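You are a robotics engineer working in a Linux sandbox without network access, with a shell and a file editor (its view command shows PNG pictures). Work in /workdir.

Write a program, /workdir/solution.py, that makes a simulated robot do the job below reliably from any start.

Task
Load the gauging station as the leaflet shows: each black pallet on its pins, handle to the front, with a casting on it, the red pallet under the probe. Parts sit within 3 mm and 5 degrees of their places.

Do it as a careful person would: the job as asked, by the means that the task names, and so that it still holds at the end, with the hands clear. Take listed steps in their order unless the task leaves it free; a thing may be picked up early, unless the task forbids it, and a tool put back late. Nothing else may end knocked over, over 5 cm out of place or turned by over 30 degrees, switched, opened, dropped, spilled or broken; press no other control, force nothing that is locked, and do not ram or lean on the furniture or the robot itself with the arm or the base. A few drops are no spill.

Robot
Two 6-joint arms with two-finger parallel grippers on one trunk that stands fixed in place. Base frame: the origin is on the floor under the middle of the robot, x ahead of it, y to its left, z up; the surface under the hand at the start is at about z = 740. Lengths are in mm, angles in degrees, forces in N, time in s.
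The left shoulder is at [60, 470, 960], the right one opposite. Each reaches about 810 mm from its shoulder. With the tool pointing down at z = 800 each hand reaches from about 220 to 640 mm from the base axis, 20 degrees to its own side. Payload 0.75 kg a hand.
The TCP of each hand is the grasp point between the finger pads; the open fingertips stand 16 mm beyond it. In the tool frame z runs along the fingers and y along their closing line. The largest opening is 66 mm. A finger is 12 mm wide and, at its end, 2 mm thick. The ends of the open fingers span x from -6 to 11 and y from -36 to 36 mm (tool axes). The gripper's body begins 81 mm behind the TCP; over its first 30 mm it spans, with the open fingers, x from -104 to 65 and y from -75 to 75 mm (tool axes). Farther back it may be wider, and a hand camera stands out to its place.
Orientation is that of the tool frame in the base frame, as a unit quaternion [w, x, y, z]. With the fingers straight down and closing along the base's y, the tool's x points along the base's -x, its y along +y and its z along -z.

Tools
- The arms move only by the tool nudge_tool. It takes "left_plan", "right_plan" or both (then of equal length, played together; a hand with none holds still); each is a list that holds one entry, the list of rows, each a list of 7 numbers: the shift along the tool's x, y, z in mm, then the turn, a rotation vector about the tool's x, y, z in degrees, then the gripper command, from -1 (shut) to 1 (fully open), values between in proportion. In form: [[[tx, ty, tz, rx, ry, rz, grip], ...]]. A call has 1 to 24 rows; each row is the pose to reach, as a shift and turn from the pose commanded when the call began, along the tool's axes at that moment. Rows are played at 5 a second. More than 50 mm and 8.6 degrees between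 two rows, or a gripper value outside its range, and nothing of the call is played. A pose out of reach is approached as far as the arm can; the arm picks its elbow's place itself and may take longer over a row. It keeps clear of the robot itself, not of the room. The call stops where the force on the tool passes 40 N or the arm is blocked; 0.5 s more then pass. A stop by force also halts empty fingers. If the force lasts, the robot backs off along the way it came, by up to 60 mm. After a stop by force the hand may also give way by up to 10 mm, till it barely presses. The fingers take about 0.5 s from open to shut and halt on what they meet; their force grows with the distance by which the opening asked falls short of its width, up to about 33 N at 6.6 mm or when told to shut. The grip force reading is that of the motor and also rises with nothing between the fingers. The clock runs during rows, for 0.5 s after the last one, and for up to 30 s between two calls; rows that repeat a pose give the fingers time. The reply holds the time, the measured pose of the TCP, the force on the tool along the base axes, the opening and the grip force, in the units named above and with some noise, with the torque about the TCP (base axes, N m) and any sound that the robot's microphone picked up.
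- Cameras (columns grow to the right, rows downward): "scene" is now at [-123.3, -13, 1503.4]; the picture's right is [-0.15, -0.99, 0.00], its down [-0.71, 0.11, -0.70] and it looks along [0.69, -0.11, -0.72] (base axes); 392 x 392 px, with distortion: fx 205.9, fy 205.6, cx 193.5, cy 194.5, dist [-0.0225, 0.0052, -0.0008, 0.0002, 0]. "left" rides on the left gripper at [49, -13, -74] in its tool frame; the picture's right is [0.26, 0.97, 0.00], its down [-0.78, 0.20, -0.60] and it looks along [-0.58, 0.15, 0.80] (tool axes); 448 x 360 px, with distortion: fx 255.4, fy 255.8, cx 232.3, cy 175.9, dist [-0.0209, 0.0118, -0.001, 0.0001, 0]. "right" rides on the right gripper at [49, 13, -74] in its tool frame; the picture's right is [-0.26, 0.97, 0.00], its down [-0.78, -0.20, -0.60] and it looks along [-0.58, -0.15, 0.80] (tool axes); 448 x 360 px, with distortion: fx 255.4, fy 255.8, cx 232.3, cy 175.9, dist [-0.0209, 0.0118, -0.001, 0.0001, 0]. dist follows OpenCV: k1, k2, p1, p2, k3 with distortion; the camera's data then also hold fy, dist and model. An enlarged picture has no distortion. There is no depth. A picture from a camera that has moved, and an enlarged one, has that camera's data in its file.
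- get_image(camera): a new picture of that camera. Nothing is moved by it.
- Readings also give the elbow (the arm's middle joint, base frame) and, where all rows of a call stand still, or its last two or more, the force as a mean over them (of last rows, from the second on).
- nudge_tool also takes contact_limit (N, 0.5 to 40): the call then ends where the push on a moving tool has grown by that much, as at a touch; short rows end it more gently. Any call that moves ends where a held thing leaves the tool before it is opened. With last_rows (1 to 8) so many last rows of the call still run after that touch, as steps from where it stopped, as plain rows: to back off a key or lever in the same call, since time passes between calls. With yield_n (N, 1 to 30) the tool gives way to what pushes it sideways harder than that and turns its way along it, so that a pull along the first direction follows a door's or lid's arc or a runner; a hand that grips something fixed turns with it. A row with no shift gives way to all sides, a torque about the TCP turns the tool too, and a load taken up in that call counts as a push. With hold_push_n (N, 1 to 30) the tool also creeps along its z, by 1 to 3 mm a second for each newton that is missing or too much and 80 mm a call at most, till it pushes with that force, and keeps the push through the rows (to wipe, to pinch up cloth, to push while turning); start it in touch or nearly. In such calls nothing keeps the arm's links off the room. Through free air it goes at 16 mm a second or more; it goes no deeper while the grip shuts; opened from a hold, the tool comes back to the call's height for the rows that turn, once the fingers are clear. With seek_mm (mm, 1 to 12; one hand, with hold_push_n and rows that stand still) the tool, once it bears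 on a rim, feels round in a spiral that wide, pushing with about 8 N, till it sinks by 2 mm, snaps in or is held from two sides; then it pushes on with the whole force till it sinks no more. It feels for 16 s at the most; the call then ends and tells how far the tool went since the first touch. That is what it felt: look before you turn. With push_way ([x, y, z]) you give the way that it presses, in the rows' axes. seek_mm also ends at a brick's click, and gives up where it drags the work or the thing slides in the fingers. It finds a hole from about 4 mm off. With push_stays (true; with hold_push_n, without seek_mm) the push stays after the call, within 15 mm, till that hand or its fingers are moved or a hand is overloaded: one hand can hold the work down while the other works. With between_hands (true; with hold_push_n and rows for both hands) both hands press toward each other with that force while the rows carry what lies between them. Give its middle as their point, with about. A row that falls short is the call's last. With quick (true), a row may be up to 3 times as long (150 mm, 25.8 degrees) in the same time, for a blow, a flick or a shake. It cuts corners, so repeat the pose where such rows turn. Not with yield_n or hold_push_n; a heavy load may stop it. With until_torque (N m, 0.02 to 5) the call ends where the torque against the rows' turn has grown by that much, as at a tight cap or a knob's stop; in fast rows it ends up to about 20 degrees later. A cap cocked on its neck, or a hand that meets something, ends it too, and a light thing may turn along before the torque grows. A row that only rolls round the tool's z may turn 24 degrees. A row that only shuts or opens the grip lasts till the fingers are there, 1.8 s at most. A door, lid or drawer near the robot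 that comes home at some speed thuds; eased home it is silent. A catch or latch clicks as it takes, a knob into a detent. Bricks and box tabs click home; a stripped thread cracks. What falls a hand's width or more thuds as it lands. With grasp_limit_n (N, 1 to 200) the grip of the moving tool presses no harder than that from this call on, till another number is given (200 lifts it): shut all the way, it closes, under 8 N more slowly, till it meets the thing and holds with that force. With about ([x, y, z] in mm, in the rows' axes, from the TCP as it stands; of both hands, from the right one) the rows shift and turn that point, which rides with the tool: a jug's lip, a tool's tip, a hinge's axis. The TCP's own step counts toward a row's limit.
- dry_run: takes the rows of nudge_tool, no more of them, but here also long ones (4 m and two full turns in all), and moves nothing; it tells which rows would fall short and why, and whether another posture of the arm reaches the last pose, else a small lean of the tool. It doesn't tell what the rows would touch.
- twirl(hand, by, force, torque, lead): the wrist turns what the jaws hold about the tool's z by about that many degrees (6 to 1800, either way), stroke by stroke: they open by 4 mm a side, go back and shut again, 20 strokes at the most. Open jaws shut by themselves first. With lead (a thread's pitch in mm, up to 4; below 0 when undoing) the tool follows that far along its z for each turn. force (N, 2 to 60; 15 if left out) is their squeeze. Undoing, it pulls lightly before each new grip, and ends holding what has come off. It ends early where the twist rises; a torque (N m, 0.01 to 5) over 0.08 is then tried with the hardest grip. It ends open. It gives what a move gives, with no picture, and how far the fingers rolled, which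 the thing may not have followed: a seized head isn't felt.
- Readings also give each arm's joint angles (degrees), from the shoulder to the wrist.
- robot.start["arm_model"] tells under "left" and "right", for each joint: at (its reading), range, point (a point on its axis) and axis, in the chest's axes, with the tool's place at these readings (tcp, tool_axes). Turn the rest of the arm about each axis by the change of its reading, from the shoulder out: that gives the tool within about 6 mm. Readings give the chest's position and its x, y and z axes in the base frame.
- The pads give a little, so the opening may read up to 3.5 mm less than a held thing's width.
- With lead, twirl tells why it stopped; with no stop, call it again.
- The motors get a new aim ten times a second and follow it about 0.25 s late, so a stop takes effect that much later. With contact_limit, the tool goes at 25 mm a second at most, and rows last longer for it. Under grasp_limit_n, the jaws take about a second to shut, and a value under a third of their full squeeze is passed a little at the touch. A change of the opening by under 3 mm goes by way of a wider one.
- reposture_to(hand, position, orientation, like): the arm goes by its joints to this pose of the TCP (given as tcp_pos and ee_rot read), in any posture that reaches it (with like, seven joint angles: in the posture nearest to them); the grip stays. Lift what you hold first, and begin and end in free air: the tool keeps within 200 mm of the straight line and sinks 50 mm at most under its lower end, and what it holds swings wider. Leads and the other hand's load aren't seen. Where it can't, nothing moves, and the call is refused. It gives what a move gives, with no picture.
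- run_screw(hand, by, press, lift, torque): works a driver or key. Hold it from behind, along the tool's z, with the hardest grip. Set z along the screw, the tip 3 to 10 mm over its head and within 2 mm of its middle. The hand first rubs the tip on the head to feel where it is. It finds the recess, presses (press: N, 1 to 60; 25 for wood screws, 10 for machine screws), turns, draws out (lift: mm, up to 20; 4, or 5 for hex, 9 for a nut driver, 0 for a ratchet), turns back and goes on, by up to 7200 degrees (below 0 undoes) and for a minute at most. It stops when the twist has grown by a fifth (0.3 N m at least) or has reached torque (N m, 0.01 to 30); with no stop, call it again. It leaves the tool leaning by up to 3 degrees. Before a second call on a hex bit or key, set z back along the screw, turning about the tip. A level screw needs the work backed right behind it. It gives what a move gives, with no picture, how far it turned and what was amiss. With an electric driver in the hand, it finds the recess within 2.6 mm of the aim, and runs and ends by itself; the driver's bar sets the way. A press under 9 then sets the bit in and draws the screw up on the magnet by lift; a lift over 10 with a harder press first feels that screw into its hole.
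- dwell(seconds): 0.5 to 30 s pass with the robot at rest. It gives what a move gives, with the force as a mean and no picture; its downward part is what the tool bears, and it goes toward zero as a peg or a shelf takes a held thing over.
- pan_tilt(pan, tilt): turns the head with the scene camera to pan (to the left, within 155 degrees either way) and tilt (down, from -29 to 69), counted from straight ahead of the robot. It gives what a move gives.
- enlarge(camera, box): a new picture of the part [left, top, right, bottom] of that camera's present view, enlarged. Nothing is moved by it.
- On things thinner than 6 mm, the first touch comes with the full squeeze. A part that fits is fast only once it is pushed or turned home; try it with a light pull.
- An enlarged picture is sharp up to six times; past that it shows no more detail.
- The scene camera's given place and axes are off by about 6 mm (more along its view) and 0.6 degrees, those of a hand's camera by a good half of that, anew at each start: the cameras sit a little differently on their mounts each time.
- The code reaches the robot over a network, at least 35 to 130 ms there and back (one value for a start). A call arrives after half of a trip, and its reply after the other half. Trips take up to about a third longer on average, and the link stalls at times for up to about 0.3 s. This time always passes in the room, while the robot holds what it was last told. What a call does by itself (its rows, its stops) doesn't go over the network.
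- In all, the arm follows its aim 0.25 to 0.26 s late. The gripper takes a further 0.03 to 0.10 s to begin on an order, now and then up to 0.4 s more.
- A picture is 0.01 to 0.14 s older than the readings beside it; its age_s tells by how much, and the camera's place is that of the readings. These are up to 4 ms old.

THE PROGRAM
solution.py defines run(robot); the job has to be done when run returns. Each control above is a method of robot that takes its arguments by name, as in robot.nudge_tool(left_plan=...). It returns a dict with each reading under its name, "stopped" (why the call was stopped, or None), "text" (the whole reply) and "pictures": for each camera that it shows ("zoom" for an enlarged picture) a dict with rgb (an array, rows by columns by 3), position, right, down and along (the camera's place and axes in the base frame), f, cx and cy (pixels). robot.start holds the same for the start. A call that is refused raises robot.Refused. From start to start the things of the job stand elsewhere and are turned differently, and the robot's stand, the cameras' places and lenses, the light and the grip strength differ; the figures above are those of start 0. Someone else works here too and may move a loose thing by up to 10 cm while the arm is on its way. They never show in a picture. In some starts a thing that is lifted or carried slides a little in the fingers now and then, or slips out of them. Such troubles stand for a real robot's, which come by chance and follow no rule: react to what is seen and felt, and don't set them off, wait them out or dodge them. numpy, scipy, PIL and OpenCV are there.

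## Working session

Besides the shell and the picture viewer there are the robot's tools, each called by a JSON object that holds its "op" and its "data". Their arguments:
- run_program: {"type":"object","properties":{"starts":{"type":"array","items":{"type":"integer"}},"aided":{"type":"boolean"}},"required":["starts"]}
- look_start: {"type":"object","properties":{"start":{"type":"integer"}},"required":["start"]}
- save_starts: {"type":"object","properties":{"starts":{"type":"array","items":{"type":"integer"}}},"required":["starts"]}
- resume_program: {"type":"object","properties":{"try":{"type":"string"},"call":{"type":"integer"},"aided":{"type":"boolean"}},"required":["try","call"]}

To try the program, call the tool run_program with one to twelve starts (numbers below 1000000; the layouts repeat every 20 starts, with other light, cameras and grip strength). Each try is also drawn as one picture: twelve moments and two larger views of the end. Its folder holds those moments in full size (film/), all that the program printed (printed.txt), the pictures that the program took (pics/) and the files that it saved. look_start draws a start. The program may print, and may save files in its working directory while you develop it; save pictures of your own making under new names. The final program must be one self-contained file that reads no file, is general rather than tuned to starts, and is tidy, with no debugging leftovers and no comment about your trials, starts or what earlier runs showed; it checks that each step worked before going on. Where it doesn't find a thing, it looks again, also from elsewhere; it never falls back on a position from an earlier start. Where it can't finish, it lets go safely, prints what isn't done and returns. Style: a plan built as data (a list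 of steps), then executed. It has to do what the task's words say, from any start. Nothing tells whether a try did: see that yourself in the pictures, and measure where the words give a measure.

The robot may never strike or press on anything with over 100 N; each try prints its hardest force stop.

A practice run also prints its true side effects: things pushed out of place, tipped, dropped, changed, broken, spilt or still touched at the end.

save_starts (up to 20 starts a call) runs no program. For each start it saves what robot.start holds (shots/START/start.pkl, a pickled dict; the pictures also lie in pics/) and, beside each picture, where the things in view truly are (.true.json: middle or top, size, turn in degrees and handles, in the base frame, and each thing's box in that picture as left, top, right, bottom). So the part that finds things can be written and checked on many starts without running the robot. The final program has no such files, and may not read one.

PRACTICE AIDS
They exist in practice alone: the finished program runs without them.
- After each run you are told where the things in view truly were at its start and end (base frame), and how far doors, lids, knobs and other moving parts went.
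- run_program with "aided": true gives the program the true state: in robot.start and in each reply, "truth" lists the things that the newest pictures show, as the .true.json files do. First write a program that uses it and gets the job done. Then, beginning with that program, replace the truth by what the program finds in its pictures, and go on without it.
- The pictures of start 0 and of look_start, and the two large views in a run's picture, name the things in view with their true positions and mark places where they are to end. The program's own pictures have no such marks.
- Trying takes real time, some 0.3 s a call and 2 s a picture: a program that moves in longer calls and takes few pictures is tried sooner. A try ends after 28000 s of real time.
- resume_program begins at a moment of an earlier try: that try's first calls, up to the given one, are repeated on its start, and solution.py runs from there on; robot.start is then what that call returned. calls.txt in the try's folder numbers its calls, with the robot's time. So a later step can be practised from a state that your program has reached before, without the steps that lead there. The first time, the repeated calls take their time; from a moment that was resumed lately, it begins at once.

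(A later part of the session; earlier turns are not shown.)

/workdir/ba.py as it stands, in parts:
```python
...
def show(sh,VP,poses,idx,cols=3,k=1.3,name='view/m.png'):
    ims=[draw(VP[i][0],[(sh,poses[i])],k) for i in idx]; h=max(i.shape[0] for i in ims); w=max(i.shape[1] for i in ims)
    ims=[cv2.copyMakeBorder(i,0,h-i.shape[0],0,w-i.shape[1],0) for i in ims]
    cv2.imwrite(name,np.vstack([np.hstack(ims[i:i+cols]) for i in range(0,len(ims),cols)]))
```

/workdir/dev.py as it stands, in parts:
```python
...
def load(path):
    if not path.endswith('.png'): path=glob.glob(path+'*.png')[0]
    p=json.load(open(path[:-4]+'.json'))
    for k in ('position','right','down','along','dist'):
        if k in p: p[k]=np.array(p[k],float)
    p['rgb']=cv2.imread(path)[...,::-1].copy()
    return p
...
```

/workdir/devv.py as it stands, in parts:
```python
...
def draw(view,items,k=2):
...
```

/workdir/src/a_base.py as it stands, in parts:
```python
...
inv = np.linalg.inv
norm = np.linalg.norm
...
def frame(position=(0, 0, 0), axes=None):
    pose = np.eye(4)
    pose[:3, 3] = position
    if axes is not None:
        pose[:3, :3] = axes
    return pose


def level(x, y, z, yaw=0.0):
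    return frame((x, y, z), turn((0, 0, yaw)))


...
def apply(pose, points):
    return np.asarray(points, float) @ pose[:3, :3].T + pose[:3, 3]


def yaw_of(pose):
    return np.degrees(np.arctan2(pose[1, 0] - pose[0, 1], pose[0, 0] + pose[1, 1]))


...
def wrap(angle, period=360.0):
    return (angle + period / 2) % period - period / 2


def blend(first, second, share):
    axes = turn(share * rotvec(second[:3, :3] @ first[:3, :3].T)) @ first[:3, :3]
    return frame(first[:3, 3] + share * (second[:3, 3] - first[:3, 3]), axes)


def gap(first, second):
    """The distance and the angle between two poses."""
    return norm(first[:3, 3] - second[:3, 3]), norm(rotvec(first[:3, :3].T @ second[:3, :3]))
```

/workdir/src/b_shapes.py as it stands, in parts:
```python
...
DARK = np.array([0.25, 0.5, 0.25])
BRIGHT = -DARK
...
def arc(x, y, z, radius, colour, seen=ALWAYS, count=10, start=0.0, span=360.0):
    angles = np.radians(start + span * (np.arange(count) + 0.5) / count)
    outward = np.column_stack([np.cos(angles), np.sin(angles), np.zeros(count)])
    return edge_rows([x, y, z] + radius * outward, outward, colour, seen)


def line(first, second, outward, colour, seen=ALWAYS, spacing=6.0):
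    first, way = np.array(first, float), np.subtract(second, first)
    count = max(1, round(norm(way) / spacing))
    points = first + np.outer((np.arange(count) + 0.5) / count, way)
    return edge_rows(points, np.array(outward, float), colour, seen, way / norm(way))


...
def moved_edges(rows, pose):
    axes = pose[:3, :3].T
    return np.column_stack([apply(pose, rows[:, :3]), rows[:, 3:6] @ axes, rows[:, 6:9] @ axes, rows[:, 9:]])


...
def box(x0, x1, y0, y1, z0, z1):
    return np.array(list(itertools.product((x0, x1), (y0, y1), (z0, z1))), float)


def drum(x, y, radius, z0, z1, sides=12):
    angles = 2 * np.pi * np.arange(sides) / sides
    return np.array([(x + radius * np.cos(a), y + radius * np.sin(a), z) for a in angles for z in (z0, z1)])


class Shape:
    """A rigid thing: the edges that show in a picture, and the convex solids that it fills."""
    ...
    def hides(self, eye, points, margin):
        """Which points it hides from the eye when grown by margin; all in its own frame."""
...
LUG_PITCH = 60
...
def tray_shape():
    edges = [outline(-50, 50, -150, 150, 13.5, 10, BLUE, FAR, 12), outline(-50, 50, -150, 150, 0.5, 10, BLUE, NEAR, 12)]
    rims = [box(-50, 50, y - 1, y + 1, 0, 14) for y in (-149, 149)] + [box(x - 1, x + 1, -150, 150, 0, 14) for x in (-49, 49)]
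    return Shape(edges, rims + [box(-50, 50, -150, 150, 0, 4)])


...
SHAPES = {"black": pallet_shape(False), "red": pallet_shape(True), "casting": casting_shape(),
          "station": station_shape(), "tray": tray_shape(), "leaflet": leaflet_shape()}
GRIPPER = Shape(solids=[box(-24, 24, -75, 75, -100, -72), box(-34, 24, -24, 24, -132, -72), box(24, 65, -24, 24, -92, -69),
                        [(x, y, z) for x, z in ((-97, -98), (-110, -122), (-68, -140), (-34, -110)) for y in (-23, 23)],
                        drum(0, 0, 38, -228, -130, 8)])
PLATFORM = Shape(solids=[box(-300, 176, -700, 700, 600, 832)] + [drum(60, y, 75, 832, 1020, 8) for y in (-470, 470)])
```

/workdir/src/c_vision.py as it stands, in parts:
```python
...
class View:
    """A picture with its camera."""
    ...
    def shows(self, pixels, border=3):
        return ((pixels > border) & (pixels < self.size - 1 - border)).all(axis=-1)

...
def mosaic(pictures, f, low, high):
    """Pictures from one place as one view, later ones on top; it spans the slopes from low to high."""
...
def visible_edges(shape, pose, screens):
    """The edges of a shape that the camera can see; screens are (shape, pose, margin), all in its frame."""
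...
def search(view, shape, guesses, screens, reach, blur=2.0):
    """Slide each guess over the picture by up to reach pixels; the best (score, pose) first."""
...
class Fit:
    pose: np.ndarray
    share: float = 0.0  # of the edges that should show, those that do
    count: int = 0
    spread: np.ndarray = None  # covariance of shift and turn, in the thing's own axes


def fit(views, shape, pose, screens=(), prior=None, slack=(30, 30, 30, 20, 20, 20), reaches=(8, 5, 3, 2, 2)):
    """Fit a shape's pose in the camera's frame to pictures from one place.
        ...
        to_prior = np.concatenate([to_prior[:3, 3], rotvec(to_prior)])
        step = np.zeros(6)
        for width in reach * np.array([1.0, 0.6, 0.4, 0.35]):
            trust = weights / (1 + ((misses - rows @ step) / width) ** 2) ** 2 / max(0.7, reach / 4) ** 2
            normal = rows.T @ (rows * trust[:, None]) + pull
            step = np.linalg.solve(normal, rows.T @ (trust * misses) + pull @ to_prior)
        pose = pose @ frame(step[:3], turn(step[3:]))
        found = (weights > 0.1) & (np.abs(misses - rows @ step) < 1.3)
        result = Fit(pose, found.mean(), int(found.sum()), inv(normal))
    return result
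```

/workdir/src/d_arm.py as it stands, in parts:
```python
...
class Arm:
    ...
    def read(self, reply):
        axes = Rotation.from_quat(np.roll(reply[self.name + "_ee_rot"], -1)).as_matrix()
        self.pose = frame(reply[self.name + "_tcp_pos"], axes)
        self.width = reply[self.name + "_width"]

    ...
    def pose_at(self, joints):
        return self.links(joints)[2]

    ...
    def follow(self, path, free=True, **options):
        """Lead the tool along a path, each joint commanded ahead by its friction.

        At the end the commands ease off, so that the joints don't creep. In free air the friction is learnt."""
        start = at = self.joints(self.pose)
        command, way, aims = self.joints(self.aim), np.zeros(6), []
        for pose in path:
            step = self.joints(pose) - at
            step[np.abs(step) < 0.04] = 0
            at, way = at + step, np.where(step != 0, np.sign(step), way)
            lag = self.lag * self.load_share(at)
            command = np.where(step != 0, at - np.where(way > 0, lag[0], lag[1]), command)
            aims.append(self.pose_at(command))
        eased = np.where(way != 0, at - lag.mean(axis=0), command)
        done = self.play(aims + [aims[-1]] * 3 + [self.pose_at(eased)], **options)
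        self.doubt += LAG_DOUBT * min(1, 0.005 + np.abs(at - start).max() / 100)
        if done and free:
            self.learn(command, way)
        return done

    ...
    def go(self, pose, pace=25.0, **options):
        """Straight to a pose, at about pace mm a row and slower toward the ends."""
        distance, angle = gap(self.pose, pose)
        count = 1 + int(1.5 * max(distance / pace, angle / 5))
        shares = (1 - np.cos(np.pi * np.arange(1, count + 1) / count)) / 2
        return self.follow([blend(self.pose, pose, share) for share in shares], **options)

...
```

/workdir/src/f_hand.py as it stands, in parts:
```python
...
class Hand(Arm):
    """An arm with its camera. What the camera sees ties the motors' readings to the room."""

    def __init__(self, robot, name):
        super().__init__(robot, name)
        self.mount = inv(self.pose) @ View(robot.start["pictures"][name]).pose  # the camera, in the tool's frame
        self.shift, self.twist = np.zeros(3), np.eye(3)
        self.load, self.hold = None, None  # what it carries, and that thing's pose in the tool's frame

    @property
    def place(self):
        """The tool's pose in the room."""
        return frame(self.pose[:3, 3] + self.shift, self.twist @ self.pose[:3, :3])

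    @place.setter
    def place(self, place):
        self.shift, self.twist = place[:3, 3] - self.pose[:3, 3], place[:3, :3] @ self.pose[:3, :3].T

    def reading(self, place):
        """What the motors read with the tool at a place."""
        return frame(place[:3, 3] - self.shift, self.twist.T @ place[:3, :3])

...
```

```bash
cd /workdir; python3 - <<'E'
s=open('src/b_shapes.py').read()
s=s.replace("return Shape(edges, rims + [box(-50, 50, -150, 150, 0, 4)])","return Shape(edges, rims)")
s=s.replace("rims = [box(-50, 50, y - 1, y + 1, 0, 14) for y in (-149, 149)] + [box(x - 1, x + 1, -150, 150, 0, 14) for x in (-49, 49)]",
"rims = [box(-50, 50, y - 1.5, y + 1.5, 0, 14) for y in (-148.5, 148.5)]\n    rims += [box(x - 1.5, x + 1.5, -150, 150, 0, 14) for x in (-48.5, 48.5)]")
s=s.replace("PLATFORM = Shape(solids=[box(-300, 176, -700, 700, 600, 832)] + [drum(60, y, 75, 832, 1020, 8) for y in (-470, 470)])",
'''LINK = Shape(solids=[drum(0, 0, 42, 0, 305, 8)])
PLATFORM = Shape(solids=[box(-300, 176, -700, 700, 600, 832)] + [drum(60, y, 75, 832, 1020, 8) for y in (-470, 470)])
PLATFORM_EDGE = line((179, -380, 832), (179, 380, 832), (1, 0, 0), DARK, spacing=10)


@dataclass(eq=False)
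class Thing:
    """A shape at a pose in the room."""
    kind: str
    pose: np.ndarray
    shape: Shape = None

    def __post_init__(self):
        self.shape = self.shape or SHAPES[self.kind]

    @property
    def points(self):
        return apply(self.pose, self.shape.skin)''')
open('src/b_shapes.py','w').write(s)

s=open('src/a_base.py').read()
s=s.replace('''def gap(first''','''def eased(count):
    """Shares of a way that begin and end slowly."""
    return (1 - np.cos(np.pi * np.arange(1, count + 1) / count)) / 2


def gap(first''')
open('src/a_base.py','w').write(s)
s=open('src/d_arm.py').read()
s=s.replace('''        shares = (1 - np.cos(np.pi * np.arange(1, count + 1) / count)) / 2
        return self.follow([blend(self.pose, pose, share) for share in shares], **options)''','''        return self.follow([blend(self.pose, pose, share) for share in eased(count)], **options)''')
s=s.replace("eased = np.where(way","slack = np.where(way").replace("self.pose_at(eased)","self.pose_at(slack)")
open('src/d_arm.py','w').write(s)
E
cat > src/e_survey.py <<'E'

# ---------------------------------------------------------------- finding the things

TABLE_Z, TRAY_FLOOR = 740.0, 4.0
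AREA = box(190, 760, -700, 620, TABLE_Z, TABLE_Z + 60)  # where loose things are looked for
COUNTS = {"station": 1, "leaflet": 1, "tray": 1, "red": 1, "black": 3, "casting": 3}
GOOD_SHARE = {"station": 0.7, "leaflet": 0.75, "tray": 0.45, "red": 0.7, "black": 0.7, "casting": 0.5}
ON_TABLE = (30, 30, 5, 0.6, 0.6, 20)  # the slack of a fit for what stands on the table
# The enlarged parts of the scene camera's picture, as slopes: left, top, right, bottom.
TILES = [(-0.65, -0.65, 0.65, 0.1)] + [(left, -0.24, left + 0.58, 0.34) for left in (-0.85, -0.29, 0.27)]


def scene_view(robot, pan=0):
    """A sharp view of the table from the head, whose pose is set right by the platform's edge."""
    robot.pan_tilt(pan=pan, tilt=50)
    pictures = [robot.get_image(camera="scene")["pictures"]["scene"]]
    plain = View(pictures[0])
    for tile in TILES:
        pixels = np.clip(np.reshape(tile, (2, 2)) * plain.f + plain.centre, 0, plain.size - 1)
        pictures.append(robot.enlarge(camera="scene", box=pixels.astype(int).ravel().tolist())["pictures"]["zoom"])
    view = mosaic(pictures, 700, np.array([-0.85, -0.55]), np.array([0.85, 0.34]))
    eye = frame(view.pose[:3, 3])
    edge = Shape([moved_edges(PLATFORM_EDGE, inv(eye))], [box(-1, 1, -1, 1, 500, 501)])
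    seen = fit([view], edge, inv(view.pose) @ eye, slack=(4, 4, 4, 0.4, 0.4, 0.4), reaches=(20, 14, 8, 4, 2))
    if seen.share > 0.5:
        view.pose = eye @ inv(seen.pose)
    return view


def screens_of(things, camera):
    """What may stand in the way of a camera at that pose, in its frame."""
    back = inv(camera)
    return [(thing.shape, back @ thing.pose, 2) for thing in things] + [(PLATFORM, back, 4)]


def spots(view, kind, count):
    """The places whose colours, seen from above, are most like such a thing's."""
    pitch, height = 3.0, {"casting": 22, "station": 40}.get(kind, 14)
    xs, ys = (np.arange(AREA[:, k].min(), AREA[:, k].max(), pitch) for k in (0, 1))
    grid = np.stack(np.broadcast_arrays(xs[:, None], ys, TABLE_Z + height), axis=-1)
    pixels = view.pixels(apply(inv(view.pose), grid))
    seen = view.shows(pixels) & ~PLATFORM.hides(view.pose[:3, 3], grid.reshape(-1, 3), 6).reshape(grid.shape[:2])
    colours = view.colours(pixels, 1.0)
    table = np.median(colours[seen], axis=0)
    red, green, blue = np.moveaxis(np.where(seen[..., None], colours / table, 1), -1, 0)
    grey = (red + green + blue) / 3

    def disc(image, outer, inner=0.0):
        radii = norm(np.mgrid[-20:21, -20:21], axis=0) * pitch
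        kernel = (inner <= radii) & (radii <= outer)
        return cv2.filter2D(image, -1, kernel / kernel.sum())

    if kind == "casting":
        likeness = 2 * disc(red, 25, 20) - disc(red, 18, 14) - disc(red, 35, 29)
    elif kind == "black":
        likeness = disc(np.clip(0.75 - np.maximum(red, blue), 0, 0.3), 42) - disc(np.clip(0.75 - grey, 0, 0.3), 60, 54) / 2
    else:
        likeness = disc({"red": red - green, "tray": blue - red}[kind], 45)
        if kind == "tray":
            likeness = cv2.GaussianBlur(likeness, (0, 0), 15)
    peaks = np.argwhere(likeness == cv2.dilate(likeness, np.ones((13, 13))))
    peaks = sorted(map(tuple, peaks), key=lambda peak: -likeness[peak])[:count]
    return [grid[peak][:2] for peak in peaks]


def guesses_for(view, kind, found):
    """Groups of poses that such a thing may have, and how far (mm) from them it may be."""
    if kind == "station":
        return [[level(x, y, TABLE_Z, yaw) for yaw in range(-12, 13, 3)] for x in (440, 520, 600) for y in (-120, 0, 120)], 75
    if kind == "leaflet":
        station = found[0].pose
        return [[station @ level(x, y, 0, yaw) for yaw in range(-24, 25, 3)] for x in (120, 180) for y in (-120, -20, 80)], 65
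    if kind == "tray":
        return [[level(x, y + along, TABLE_Z, yaw) for yaw in range(-40, 41, 5) for along in (-50, 0, 50)]
                for x, y in spots(view, kind, 2)], 40
    if kind == "casting":
        return [[level(x, y, TABLE_Z + TRAY_FLOOR)] for x, y in spots(view, kind, 10)], 12
    return [[level(x, y, TABLE_Z, yaw) for yaw in range(0, 360, 10)] for x, y in spots(view, kind, 2 * COUNTS[kind] + 1)], 25


def stood(pose, eye, height):
    """The level pose at that height which looks from the eye like the given one."""
    place = eye + (pose[:3, 3] - eye) * (height - eye[2]) / (pose[2, 3] - eye[2])
    return level(*place, yaw_of(pose))


def find(view, kind, found, count):
    """Up to count things of a kind in a view, besides those already found."""
    back, shape, screens = inv(view.pose), SHAPES[kind], screens_of(found, view.pose)
    groups, reach = guesses_for(view, kind, found)
    fits = []
    for group in groups:
        reach_px = reach * view.f[0] / (back @ group[0])[2, 3]
        for _, pose in search(view, shape, [back @ guess for guess in group], screens, reach_px, 1.5 + reach / 50)[:2]:
            prior = back @ stood(view.pose @ pose, view.pose[:3, 3], group[0][2, 3])
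            fits.append(fit([view], shape, prior, screens, slack=ON_TABLE, reaches=(5, 3, 2, 2)))
            if kind == "casting":
                fits[-1] = fit([view], shape, by_lugs(view, fits[-1].pose, screens), screens, slack=ON_TABLE, reaches=(2, 2))
    things = []
    for best in sorted(fits, key=lambda result: -result.merit):
        pose = stood(view.pose @ best.pose, view.pose[:3, 3], groups[0][0][2, 3])
        rivals = [thing for thing in found + things if thing.kind == kind or {thing.kind, kind} <= {"black", "red", "casting"}]
        if len(things) < count and best.share > GOOD_SHARE[kind] and all(gap(pose, rival.pose)[0] > 45 for rival in rivals):
            things.append(Thing(kind, pose)); things[-1].fit = best
    return things


def by_lugs(view, pose, screens):
    """A casting's pose turned about its axis to where the lugs show."""
    yaws = np.arange(0, 360, 2)
    ring = arc(0, 0, 19.3, 26.6, BRIGHT, count=len(yaws), start=-1)
    ring = visible_edges(Shape([np.column_stack([ring[:, :12], yaws + 2])], [drum(0, 0, 25, 0, 20, 24)]), pose, screens)
    if len(ring) < 30:
        return pose
    red = view.colours(view.pixels(apply(pose, ring[:, :3]))[None], 0.8)[0, :, 0]
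    bright = np.clip(red - np.median(red), 0, None)
    phase = np.angle(((bright - bright.mean()) * np.exp(2j * np.pi * (ring[:, 12] - 2) / LUG_PITCH)).sum())
    return pose @ level(0, 0, 0, phase * LUG_PITCH / (2 * np.pi))
E
python3 - <<'E'
s=open('/workdir/src/c_vision.py').read()
s=s.replace('''    spread: np.ndarray = None  # covariance of shift and turn, in the thing's own axes
''','''
    @property
    def merit(self):
        return self.share * min(self.count, 60)
''').replace("int(found.sum()), inv(normal))","int(found.sum()))")
open('/workdir/src/c_vision.py','w').write(s)
s=open('/workdir/src/e_survey.py').read()
a=s.index('def by_lugs')
s=s[:a]+'''def by_lugs(view, pose, screens):
    """A casting's pose turned about its axis to where the bright lugs show."""
    ring = visible_edges(LUG_RING, pose, screens)
    if len(ring) < 30:
        return pose
    red = view.colours(view.pixels(apply(pose, ring[:, :3]))[None], 0.8)[0, :, 0]
    bright = np.clip(red - np.median(red), 0, None)
    waves = 360 / LUG_PITCH
    phase = np.angle((bright - bright.mean()) @ np.exp(1j * waves * np.arctan2(ring[:, 1], ring[:, 0])), deg=True)
    return pose @ level(0, 0, 0, phase / waves)
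'''
open('/workdir/src/e_survey.py','w').write(s)
s=open('/workdir/src/b_shapes.py').read()
s=s.replace("GRIPPER = Shape(","LUG_RING = Shape([arc(0, 0, 19.3, 26.6, BRIGHT, count=180)], [drum(0, 0, 25, 0, 20, 24)])\nGRIPPER = Shape(")
open('/workdir/src/b_shapes.py','w').write(s)
E
cat > g5.py <<'E'
from devv import *
def sv(s):
    view=mosaic([load(f'survey/{s}/pics/{n:03d}') for n in (3,10,4,5,6,7,8,9)],700,np.array([-.85,-.55]),np.array([.85,.34]))
    eye = frame(view.pose[:3, 3])
    edge = Shape([moved_edges(PLATFORM_EDGE, inv(eye))], [box(-1, 1, -1, 1, 500, 501)])
    seen = fit([view], edge, inv(view.pose) @ eye, slack=(4, 4, 4, 0.4, 0.4, 0.4), reaches=(20, 14, 8, 4, 2))
    view.pose = eye @ inv(seen.pose); view.es=seen.share
    return view
def truth(s): return json.load(open(f'shots/{s}/pics/000_scene.true.json'))
E
cat > g6.py <<'E'
from g5 import *
import sys
for k in GOOD_SHARE: GOOD_SHARE[k]=0
for s in map(int,sys.argv[1:]):
    v=sv(s); found=[]; T=truth(s)['things']; line=f'{s}: e{v.es:.2f}'
    for kind,n in COUNTS.items():
        t=time.time(); th=find(v,kind,found,n+1); found+=th[:n]
        line+=f' {kind[:3]}'
        for k,x in enumerate(th):
            name={'black':'small pallet','red':'small master pallet','casting':'small casting'}.get(kind)
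            c=apply(x.pose,{'black':[-24,0,0],'red':[-24,0,0],'leaflet':[96,0,0]}.get(kind,[0,0,0]))
            C=[t for t in T if t['name']==name]
            if C and k<n:
                b=min(C,key=lambda t:norm(t['centre'][:2]-c[:2])); e=f" {c[0]-b['centre'][0]:.0f},{c[1]-b['centre'][1]:.0f},{wrap(yaw_of(x.pose)-b['yaw']-90,60 if kind=='casting' else 360):.0f}"
            else: e='x' if k>=n else ''
            line+=f' [{x.fit.share*100:.0f}{e}]'
    print(line)
    pickle.dump([(x.kind,x.pose) for x in found],open(f'survey/{s}/found.pkl','wb'))
E
mv src/g_plan.py g_plan_old.py; sed -i '/^GOOD_SHARE/d' src/f_hand.py
(OMP_NUM_THREADS=1 python3 g6.py 0 1 2 3 4 5 6 7 8 9 > a.txt 2>&1 &  OMP_NUM_THREADS=1 python3 g6.py 10 11 12 13 14 15 16 17 18 19 > b.txt 2>&1; wait); cat a.txt b.txt
```

```text
0: e0.72 sta [100] [36x] lea [100] [53x] tra [60] [12x] red [100 0,-0,0] [69x] bla [96 -0,1,-0] [95 -0,-1,-0] [95 0,2,-0] [30x] cas [98 -0,1,0] [98 0,1,-0] [95 0,1,-0] [38x]
1: e0.54 sta [98] [60x] lea [99] [55x] tra [92] [11x] red [99 1,-3,0] [36x] bla [96 1,-5,-0] [94 1,-4,0] [90 0,-2,0] [36x] cas [100 1,-2,0] [100 1,-3,0] [100 1,-2,0] [31x]
2: e1.00 sta [98] [56x] lea [99] [54x] tra [97] [13x] red [95 6,-16,-1] [70x] bla [97 1,-10,-0] [95 2,-16,-0] [93 0,-10,-0] [34x] cas [100 1,-11,-1] [98 1,-12,1] [98 2,-13,0] [48x]
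3: e0.72 sta [99] [59x] lea [90] [61x] tra [74] [2x] red [95 -1,-2,-0] [61x] bla [97 -2,-11,-0] [95 0,-11,-0] [90 1,-3,-0] [38x] cas [100 1,-6,0] [100 1,-5,1] [99 0,-7,-0] [25x]
4: e0.89 sta [99] [59x] lea [100] [52x] tra [85] [15x] red [93 -2,7,1] [40x] bla [94 -1,5,-0] [94 0,5,0] [92 0,6,0] [36x] cas [100 0,5,1] [100 0,5,0] [100 0,6,0] [39x]
5: e0.82 sta [99] [61x] lea [100] [61x] tra [75] [12x] red [96 -4,9,0] [64x] bla [97 -4,2,0] [96 -0,2,-1] [93 -2,8,0] [39x] cas [100 -0,4,-0] [100 -0,5,-0] [99 -1,4,-0] [39x]
6: e0.66 sta [99] [61x] lea [92] [49x] tra [86] [20x] red [99 1,2,-0] [42x] bla [97 3,7,0] [95 1,2,0] [33 0,13,169] [61x] cas [98 2,3,0] [98 1,3,-0] [96 1,2,-0] [36x]
7: e0.71 sta [99] [57x] lea [100] [68x] tra [97] [13x] red [93 3,-17,-1] [48x] bla [95 1,-13,-0] [92 1,-15,0] [91 1,-12,-0] [34x] cas [100 1,-14,-0] [100 1,-12,0] [99 2,-13,0] [27x]
8: e0.68 sta [99] [61x] lea [100] [63x] tra [97] [5x] red [99 3,11,0] [62x] bla [97 9,18,1] [95 2,10,0] [93 4,15,0] [46x] cas [100 3,10,0] [98 3,10,1] [97 2,10,-0] [39x]
9: e0.70 sta [99] [56x] lea [99] [56x] tra [71] [3x] red [94 -5,6,0] [50x] bla [96 -4,-1,-0] [94 -1,-1,-1] [92 -2,3,0] [48x] cas [100 -1,1,0] [100 -1,2,-0] [100 -1,2,0] [38x]
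10: e0.66 sta [98] [58x] lea [99] [55x] tra [97] [19x] red [99 -3,-12,0] [39x] bla [96 -6,-19,-0] [94 -2,-12,-0] [93 -3,-17,0] [26x] cas [98 -2,-13,-0] [93 -2,-14,-0] [91 -3,-16,0] [38x]
11: e0.67 sta [98] [57x] lea [96] [45x] tra [71] [2x] red [99 1,-8,-0] [64x] bla [94 -0,-8,0] [94 -1,-9,0] [90 1,-6,-0] [42x] cas [100 1,-6,-1] [100 0,-7,-1] [99 0,-6,-0] [40x]
12: e0.82 sta [99] [59x] lea [100] [59x] tra [95] [14x] red [98 4,-5,0] [55x] bla [97 5,8,0] [95 1,6,-0] [88 1,-5,-0] [39x] cas [100 2,-3,-0] [100 3,1,-0] [100 1,-1,-0] [36x]
13: e0.78 sta [100] [58x] lea [99] [61x] tra [75] [18x] red [96 1,-0,-1] [58x] bla [97 -0,-2,1] [93 0,-1,-0] [92 1,1,0] [32x] cas [100 0,0,0] [100 0,0,0] [100 1,0,0] [39x]
14: e0.67 sta [100] [59x] lea [97] [44x] tra [88] [22x] red [94 2,-4,-0] [38x] bla [97 1,-3,-0] [94 1,-3,-0] [93 0,-2,0] [43x] cas [100 1,-2,-0] [98 1,-2,-0] [96 1,-3,-0] [36x]
15: e0.78 sta [99] [59x] lea [100] [59x] tra [82] [13x] red [97 10,-18,0] [65x] bla [95 6,-5,-0] [93 4,-5,-0] [90 5,-14,-0] [29x] cas [99 4,-10,-0] [98 4,-8,0] [92 5,-7,-0] [48x]
16: e0.72 sta [100] [59x] lea [100] [46x] tra [72] [13x] red [97 -3,16,-0] [34x] bla [96 -0,9,0] [94 -1,14,0] [93 0,8,0] [38x] cas [100 1,9,-0] [100 -0,10,0] [100 0,10,0] [35x]
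17: e0.68 sta [99] [61x] lea [100] [58x] tra [60] [8x] red [95 2,-10,-1] [44x] bla [96 0,-8,-0] [96 1,-8,-0] [95 1,-9,0] [23x] cas [97 2,-8,0] [94 2,-8,0] [93 2,-8,1] [48x]
18: e1.00 sta [99] [57x] lea [100] [60x] tra [82] [6x] red [97 -0,-1,0] [44x] bla [96 -1,-3,0] [95 -0,-3,-0] [92 0,-1,-0] [35x] cas [100 -1,-2,-0] [100 -0,-2,-0] [100 -1,-2,0] [40x]
19: e0.64 sta [99] [60x] lea [100] [55x] tra [87] [16x] red [98 1,5,0] [39x] bla [98 0,6,-0] [95 1,7,-1] [94 0,5,0] [27x] cas [100 0,6,-1] [100 1,6,-0] [96 1,6,-1] [41x]
```

```bash
cd /workdir; cat > a_tmp.py <<'E'
from g5 import *
v=sv(6); th=[Thing(k,p) for k,p in pickle.load(open('survey/6/found.pkl','rb'))]
print(spots(v,'black',7))
found=th[:4]; back=inv(v.pose); scr=screens_of(found,v.pose)
groups,reach=guesses_for(v,'black',found)
for g in groups[:4]:
    r=search(v,SHAPES['black'],[back@x for x in g],scr,reach*700/(back@g[0])[2,3],2)
    print([(round(s,2),round(yaw_of(v.pose@p)),(v.pose@p)[:2,3].round()) for s,p in r[:4]])
im=draw(v,[(t.shape,back@t.pose) for t in th[3:7]],1); cv2.imwrite('view/m.png',im[250:])
E
python3 a_tmp.py
```

```text
[array([ 346., -292.]), array([496., 371.]), array([511., 413.]), array([ 652., -181.]), array([334., 308.]), array([757., -58.]), array([ 247., -181.])]
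[(np.float64(0.79), 110, array([ 350., -304.])), (np.float64(0.65), -70, array([ 350., -304.])), (np.float64(0.51), 100, array([ 350., -304.])), (np.float64(0.49), -80, array([ 350., -304.]))]
[(np.float64(0.69), -110, array([502., 388.])), (np.float64(0.59), -100, array([502., 388.])), (np.float64(0.59), 70, array([502., 388.])), (np.float64(0.55), 80, array([502., 388.]))]
[(np.float64(0.7), -111, array([515., 399.])), (np.float64(0.6), -101, array([518., 396.])), (np.float64(0.57), 69, array([518., 396.])), (np.float64(0.54), 79, array([518., 396.]))]
[(np.float64(0.48), 0, array([ 651., -175.])), (np.float64(0.45), -180, array([ 651., -175.])), (np.float64(0.38), -170, array([ 651., -175.])), (np.float64(0.37), 170, array([ 649., -172.]))]
```

View /workdir/view/m.png

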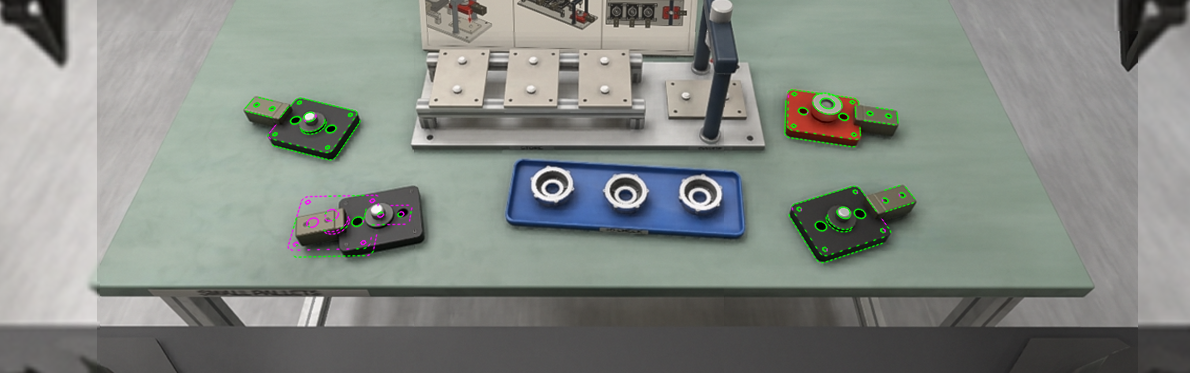

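```bash
cd /workdir; python3 - <<'E'
s=open('/workdir/src/e_survey.py').read()
s=s.replace('''        likeness = disc(np.clip(0.75 - np.maximum(red, blue), 0, 0.3), 42) - disc(np.clip(0.75 - grey, 0, 0.3), 60, 54) / 2
''','''        dark = np.clip(0.85 - np.max([red - 0.25, green, blue - 0.2], axis=0), 0, 0.25)
        likeness = disc(dark, 42) - disc(dark, 60, 54) / 2
''').replace("    grey = (red + green + blue) / 3\n","").replace("2 * COUNTS[kind] + 1)], 25","2 * COUNTS[kind] + 1)], 32")
open('/workdir/src/e_survey.py','w').write(s)
E
(OMP_NUM_THREADS=1 python3 g6.py 0 1 2 3 4 5 6 7 8 9 > a.txt 2>&1 &  OMP_NUM_THREADS=1 python3 g6.py 10 11 12 13 14 15 16 17 18 19 > b.txt 2>&1; wait); cat a.txt b.txt | sed 's/.*bla//; s/cas.*//'
cat > a_tmp.py <<'E'
from g5 import *
for s in (0,2,6,8,10,17):
    v=sv(s); st=pickle.load(open(f'survey/{s}/found.pkl','rb'))[0][1]
    xs=np.arange(200,1300,2.); P=np.column_stack([xs,xs*0+st[1,3]+470,xs*0+740]); c=v.colours(v.pixels(apply(inv(v.pose),P))[None],.5)[0]
    r=c/np.median(c[100:200],0); g=(abs(r-1).max(1)<.25)&(abs(r[:,0]-r[:,1])<.06); print(s,st[:2,3].round(),xs[g].min()-st[0,3].round(),xs[g].max()-st[0,3].round())
E
python3 a_tmp.py
```

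```text
 [97 -0,1,-0] [95 -0,-1,-0] [95 0,2,-0] [34x] 
 [96 1,-5,-0] [93 1,-4,0] [90 0,-2,0] [38x] 
 [97 1,-10,0] [96 2,-16,-0] [92 0,-10,-0] [62x] 
 [97 -2,-11,-0] [95 0,-11,0] [90 1,-3,-0] [38x] 
 [94 -1,5,-0] [94 0,5,0] [92 0,6,0] [32x] 
 [97 -4,2,0] [96 -0,2,-1] [93 -2,8,0] [38x] 
 [96 3,7,0] [95 1,2,0] [93 1,6,0] [71x] 
 [95 1,-13,-0] [92 1,-15,0] [91 1,-12,-0] [28x] 
 [97 9,18,1] [96 2,10,0] [93 4,15,0] [38x] 
 [96 -4,-1,-0] [94 -1,-1,-1] [93 -2,3,0] [28x] 
 [96 -6,-19,-0] [93 -2,-12,-0] [93 -3,-17,0] [28x] 
 [95 -0,-8,0] [94 -1,-9,0] [90 1,-6,-0] [43x] 
 [97 5,8,0] [95 1,6,-0] [88 1,-5,-0] [38x] 
 [97 -0,-2,1] [93 0,-1,-0] [92 1,1,0] [37x] 
 [97 1,-3,-1] [94 1,-3,-0] [93 0,-2,0] [33x] 
 [95 6,-5,-0] [93 4,-5,-0] [90 5,-14,-0] [41x] 
 [96 -0,9,0] [95 -1,14,0] [93 0,8,0] [41x] 
 [96 0,-8,-0] [96 1,-8,-0] [95 1,-9,0] [25x] 
 [96 -1,-3,0] [95 -0,-3,-0] [92 0,-1,-0] [34x] 
 [98 0,6,-0] [95 1,7,-1] [94 0,5,0] [33x] 
0 [560. -64.] -288.0 402.0
2 [512. -76.] -290.0 406.0
6 [562.  89.] -290.0 410.0
8 [566.  48.] -292.0 418.0
10 [605.  70.] -285.0 395.0
17 [611.  77.] -289.0 405.0
```

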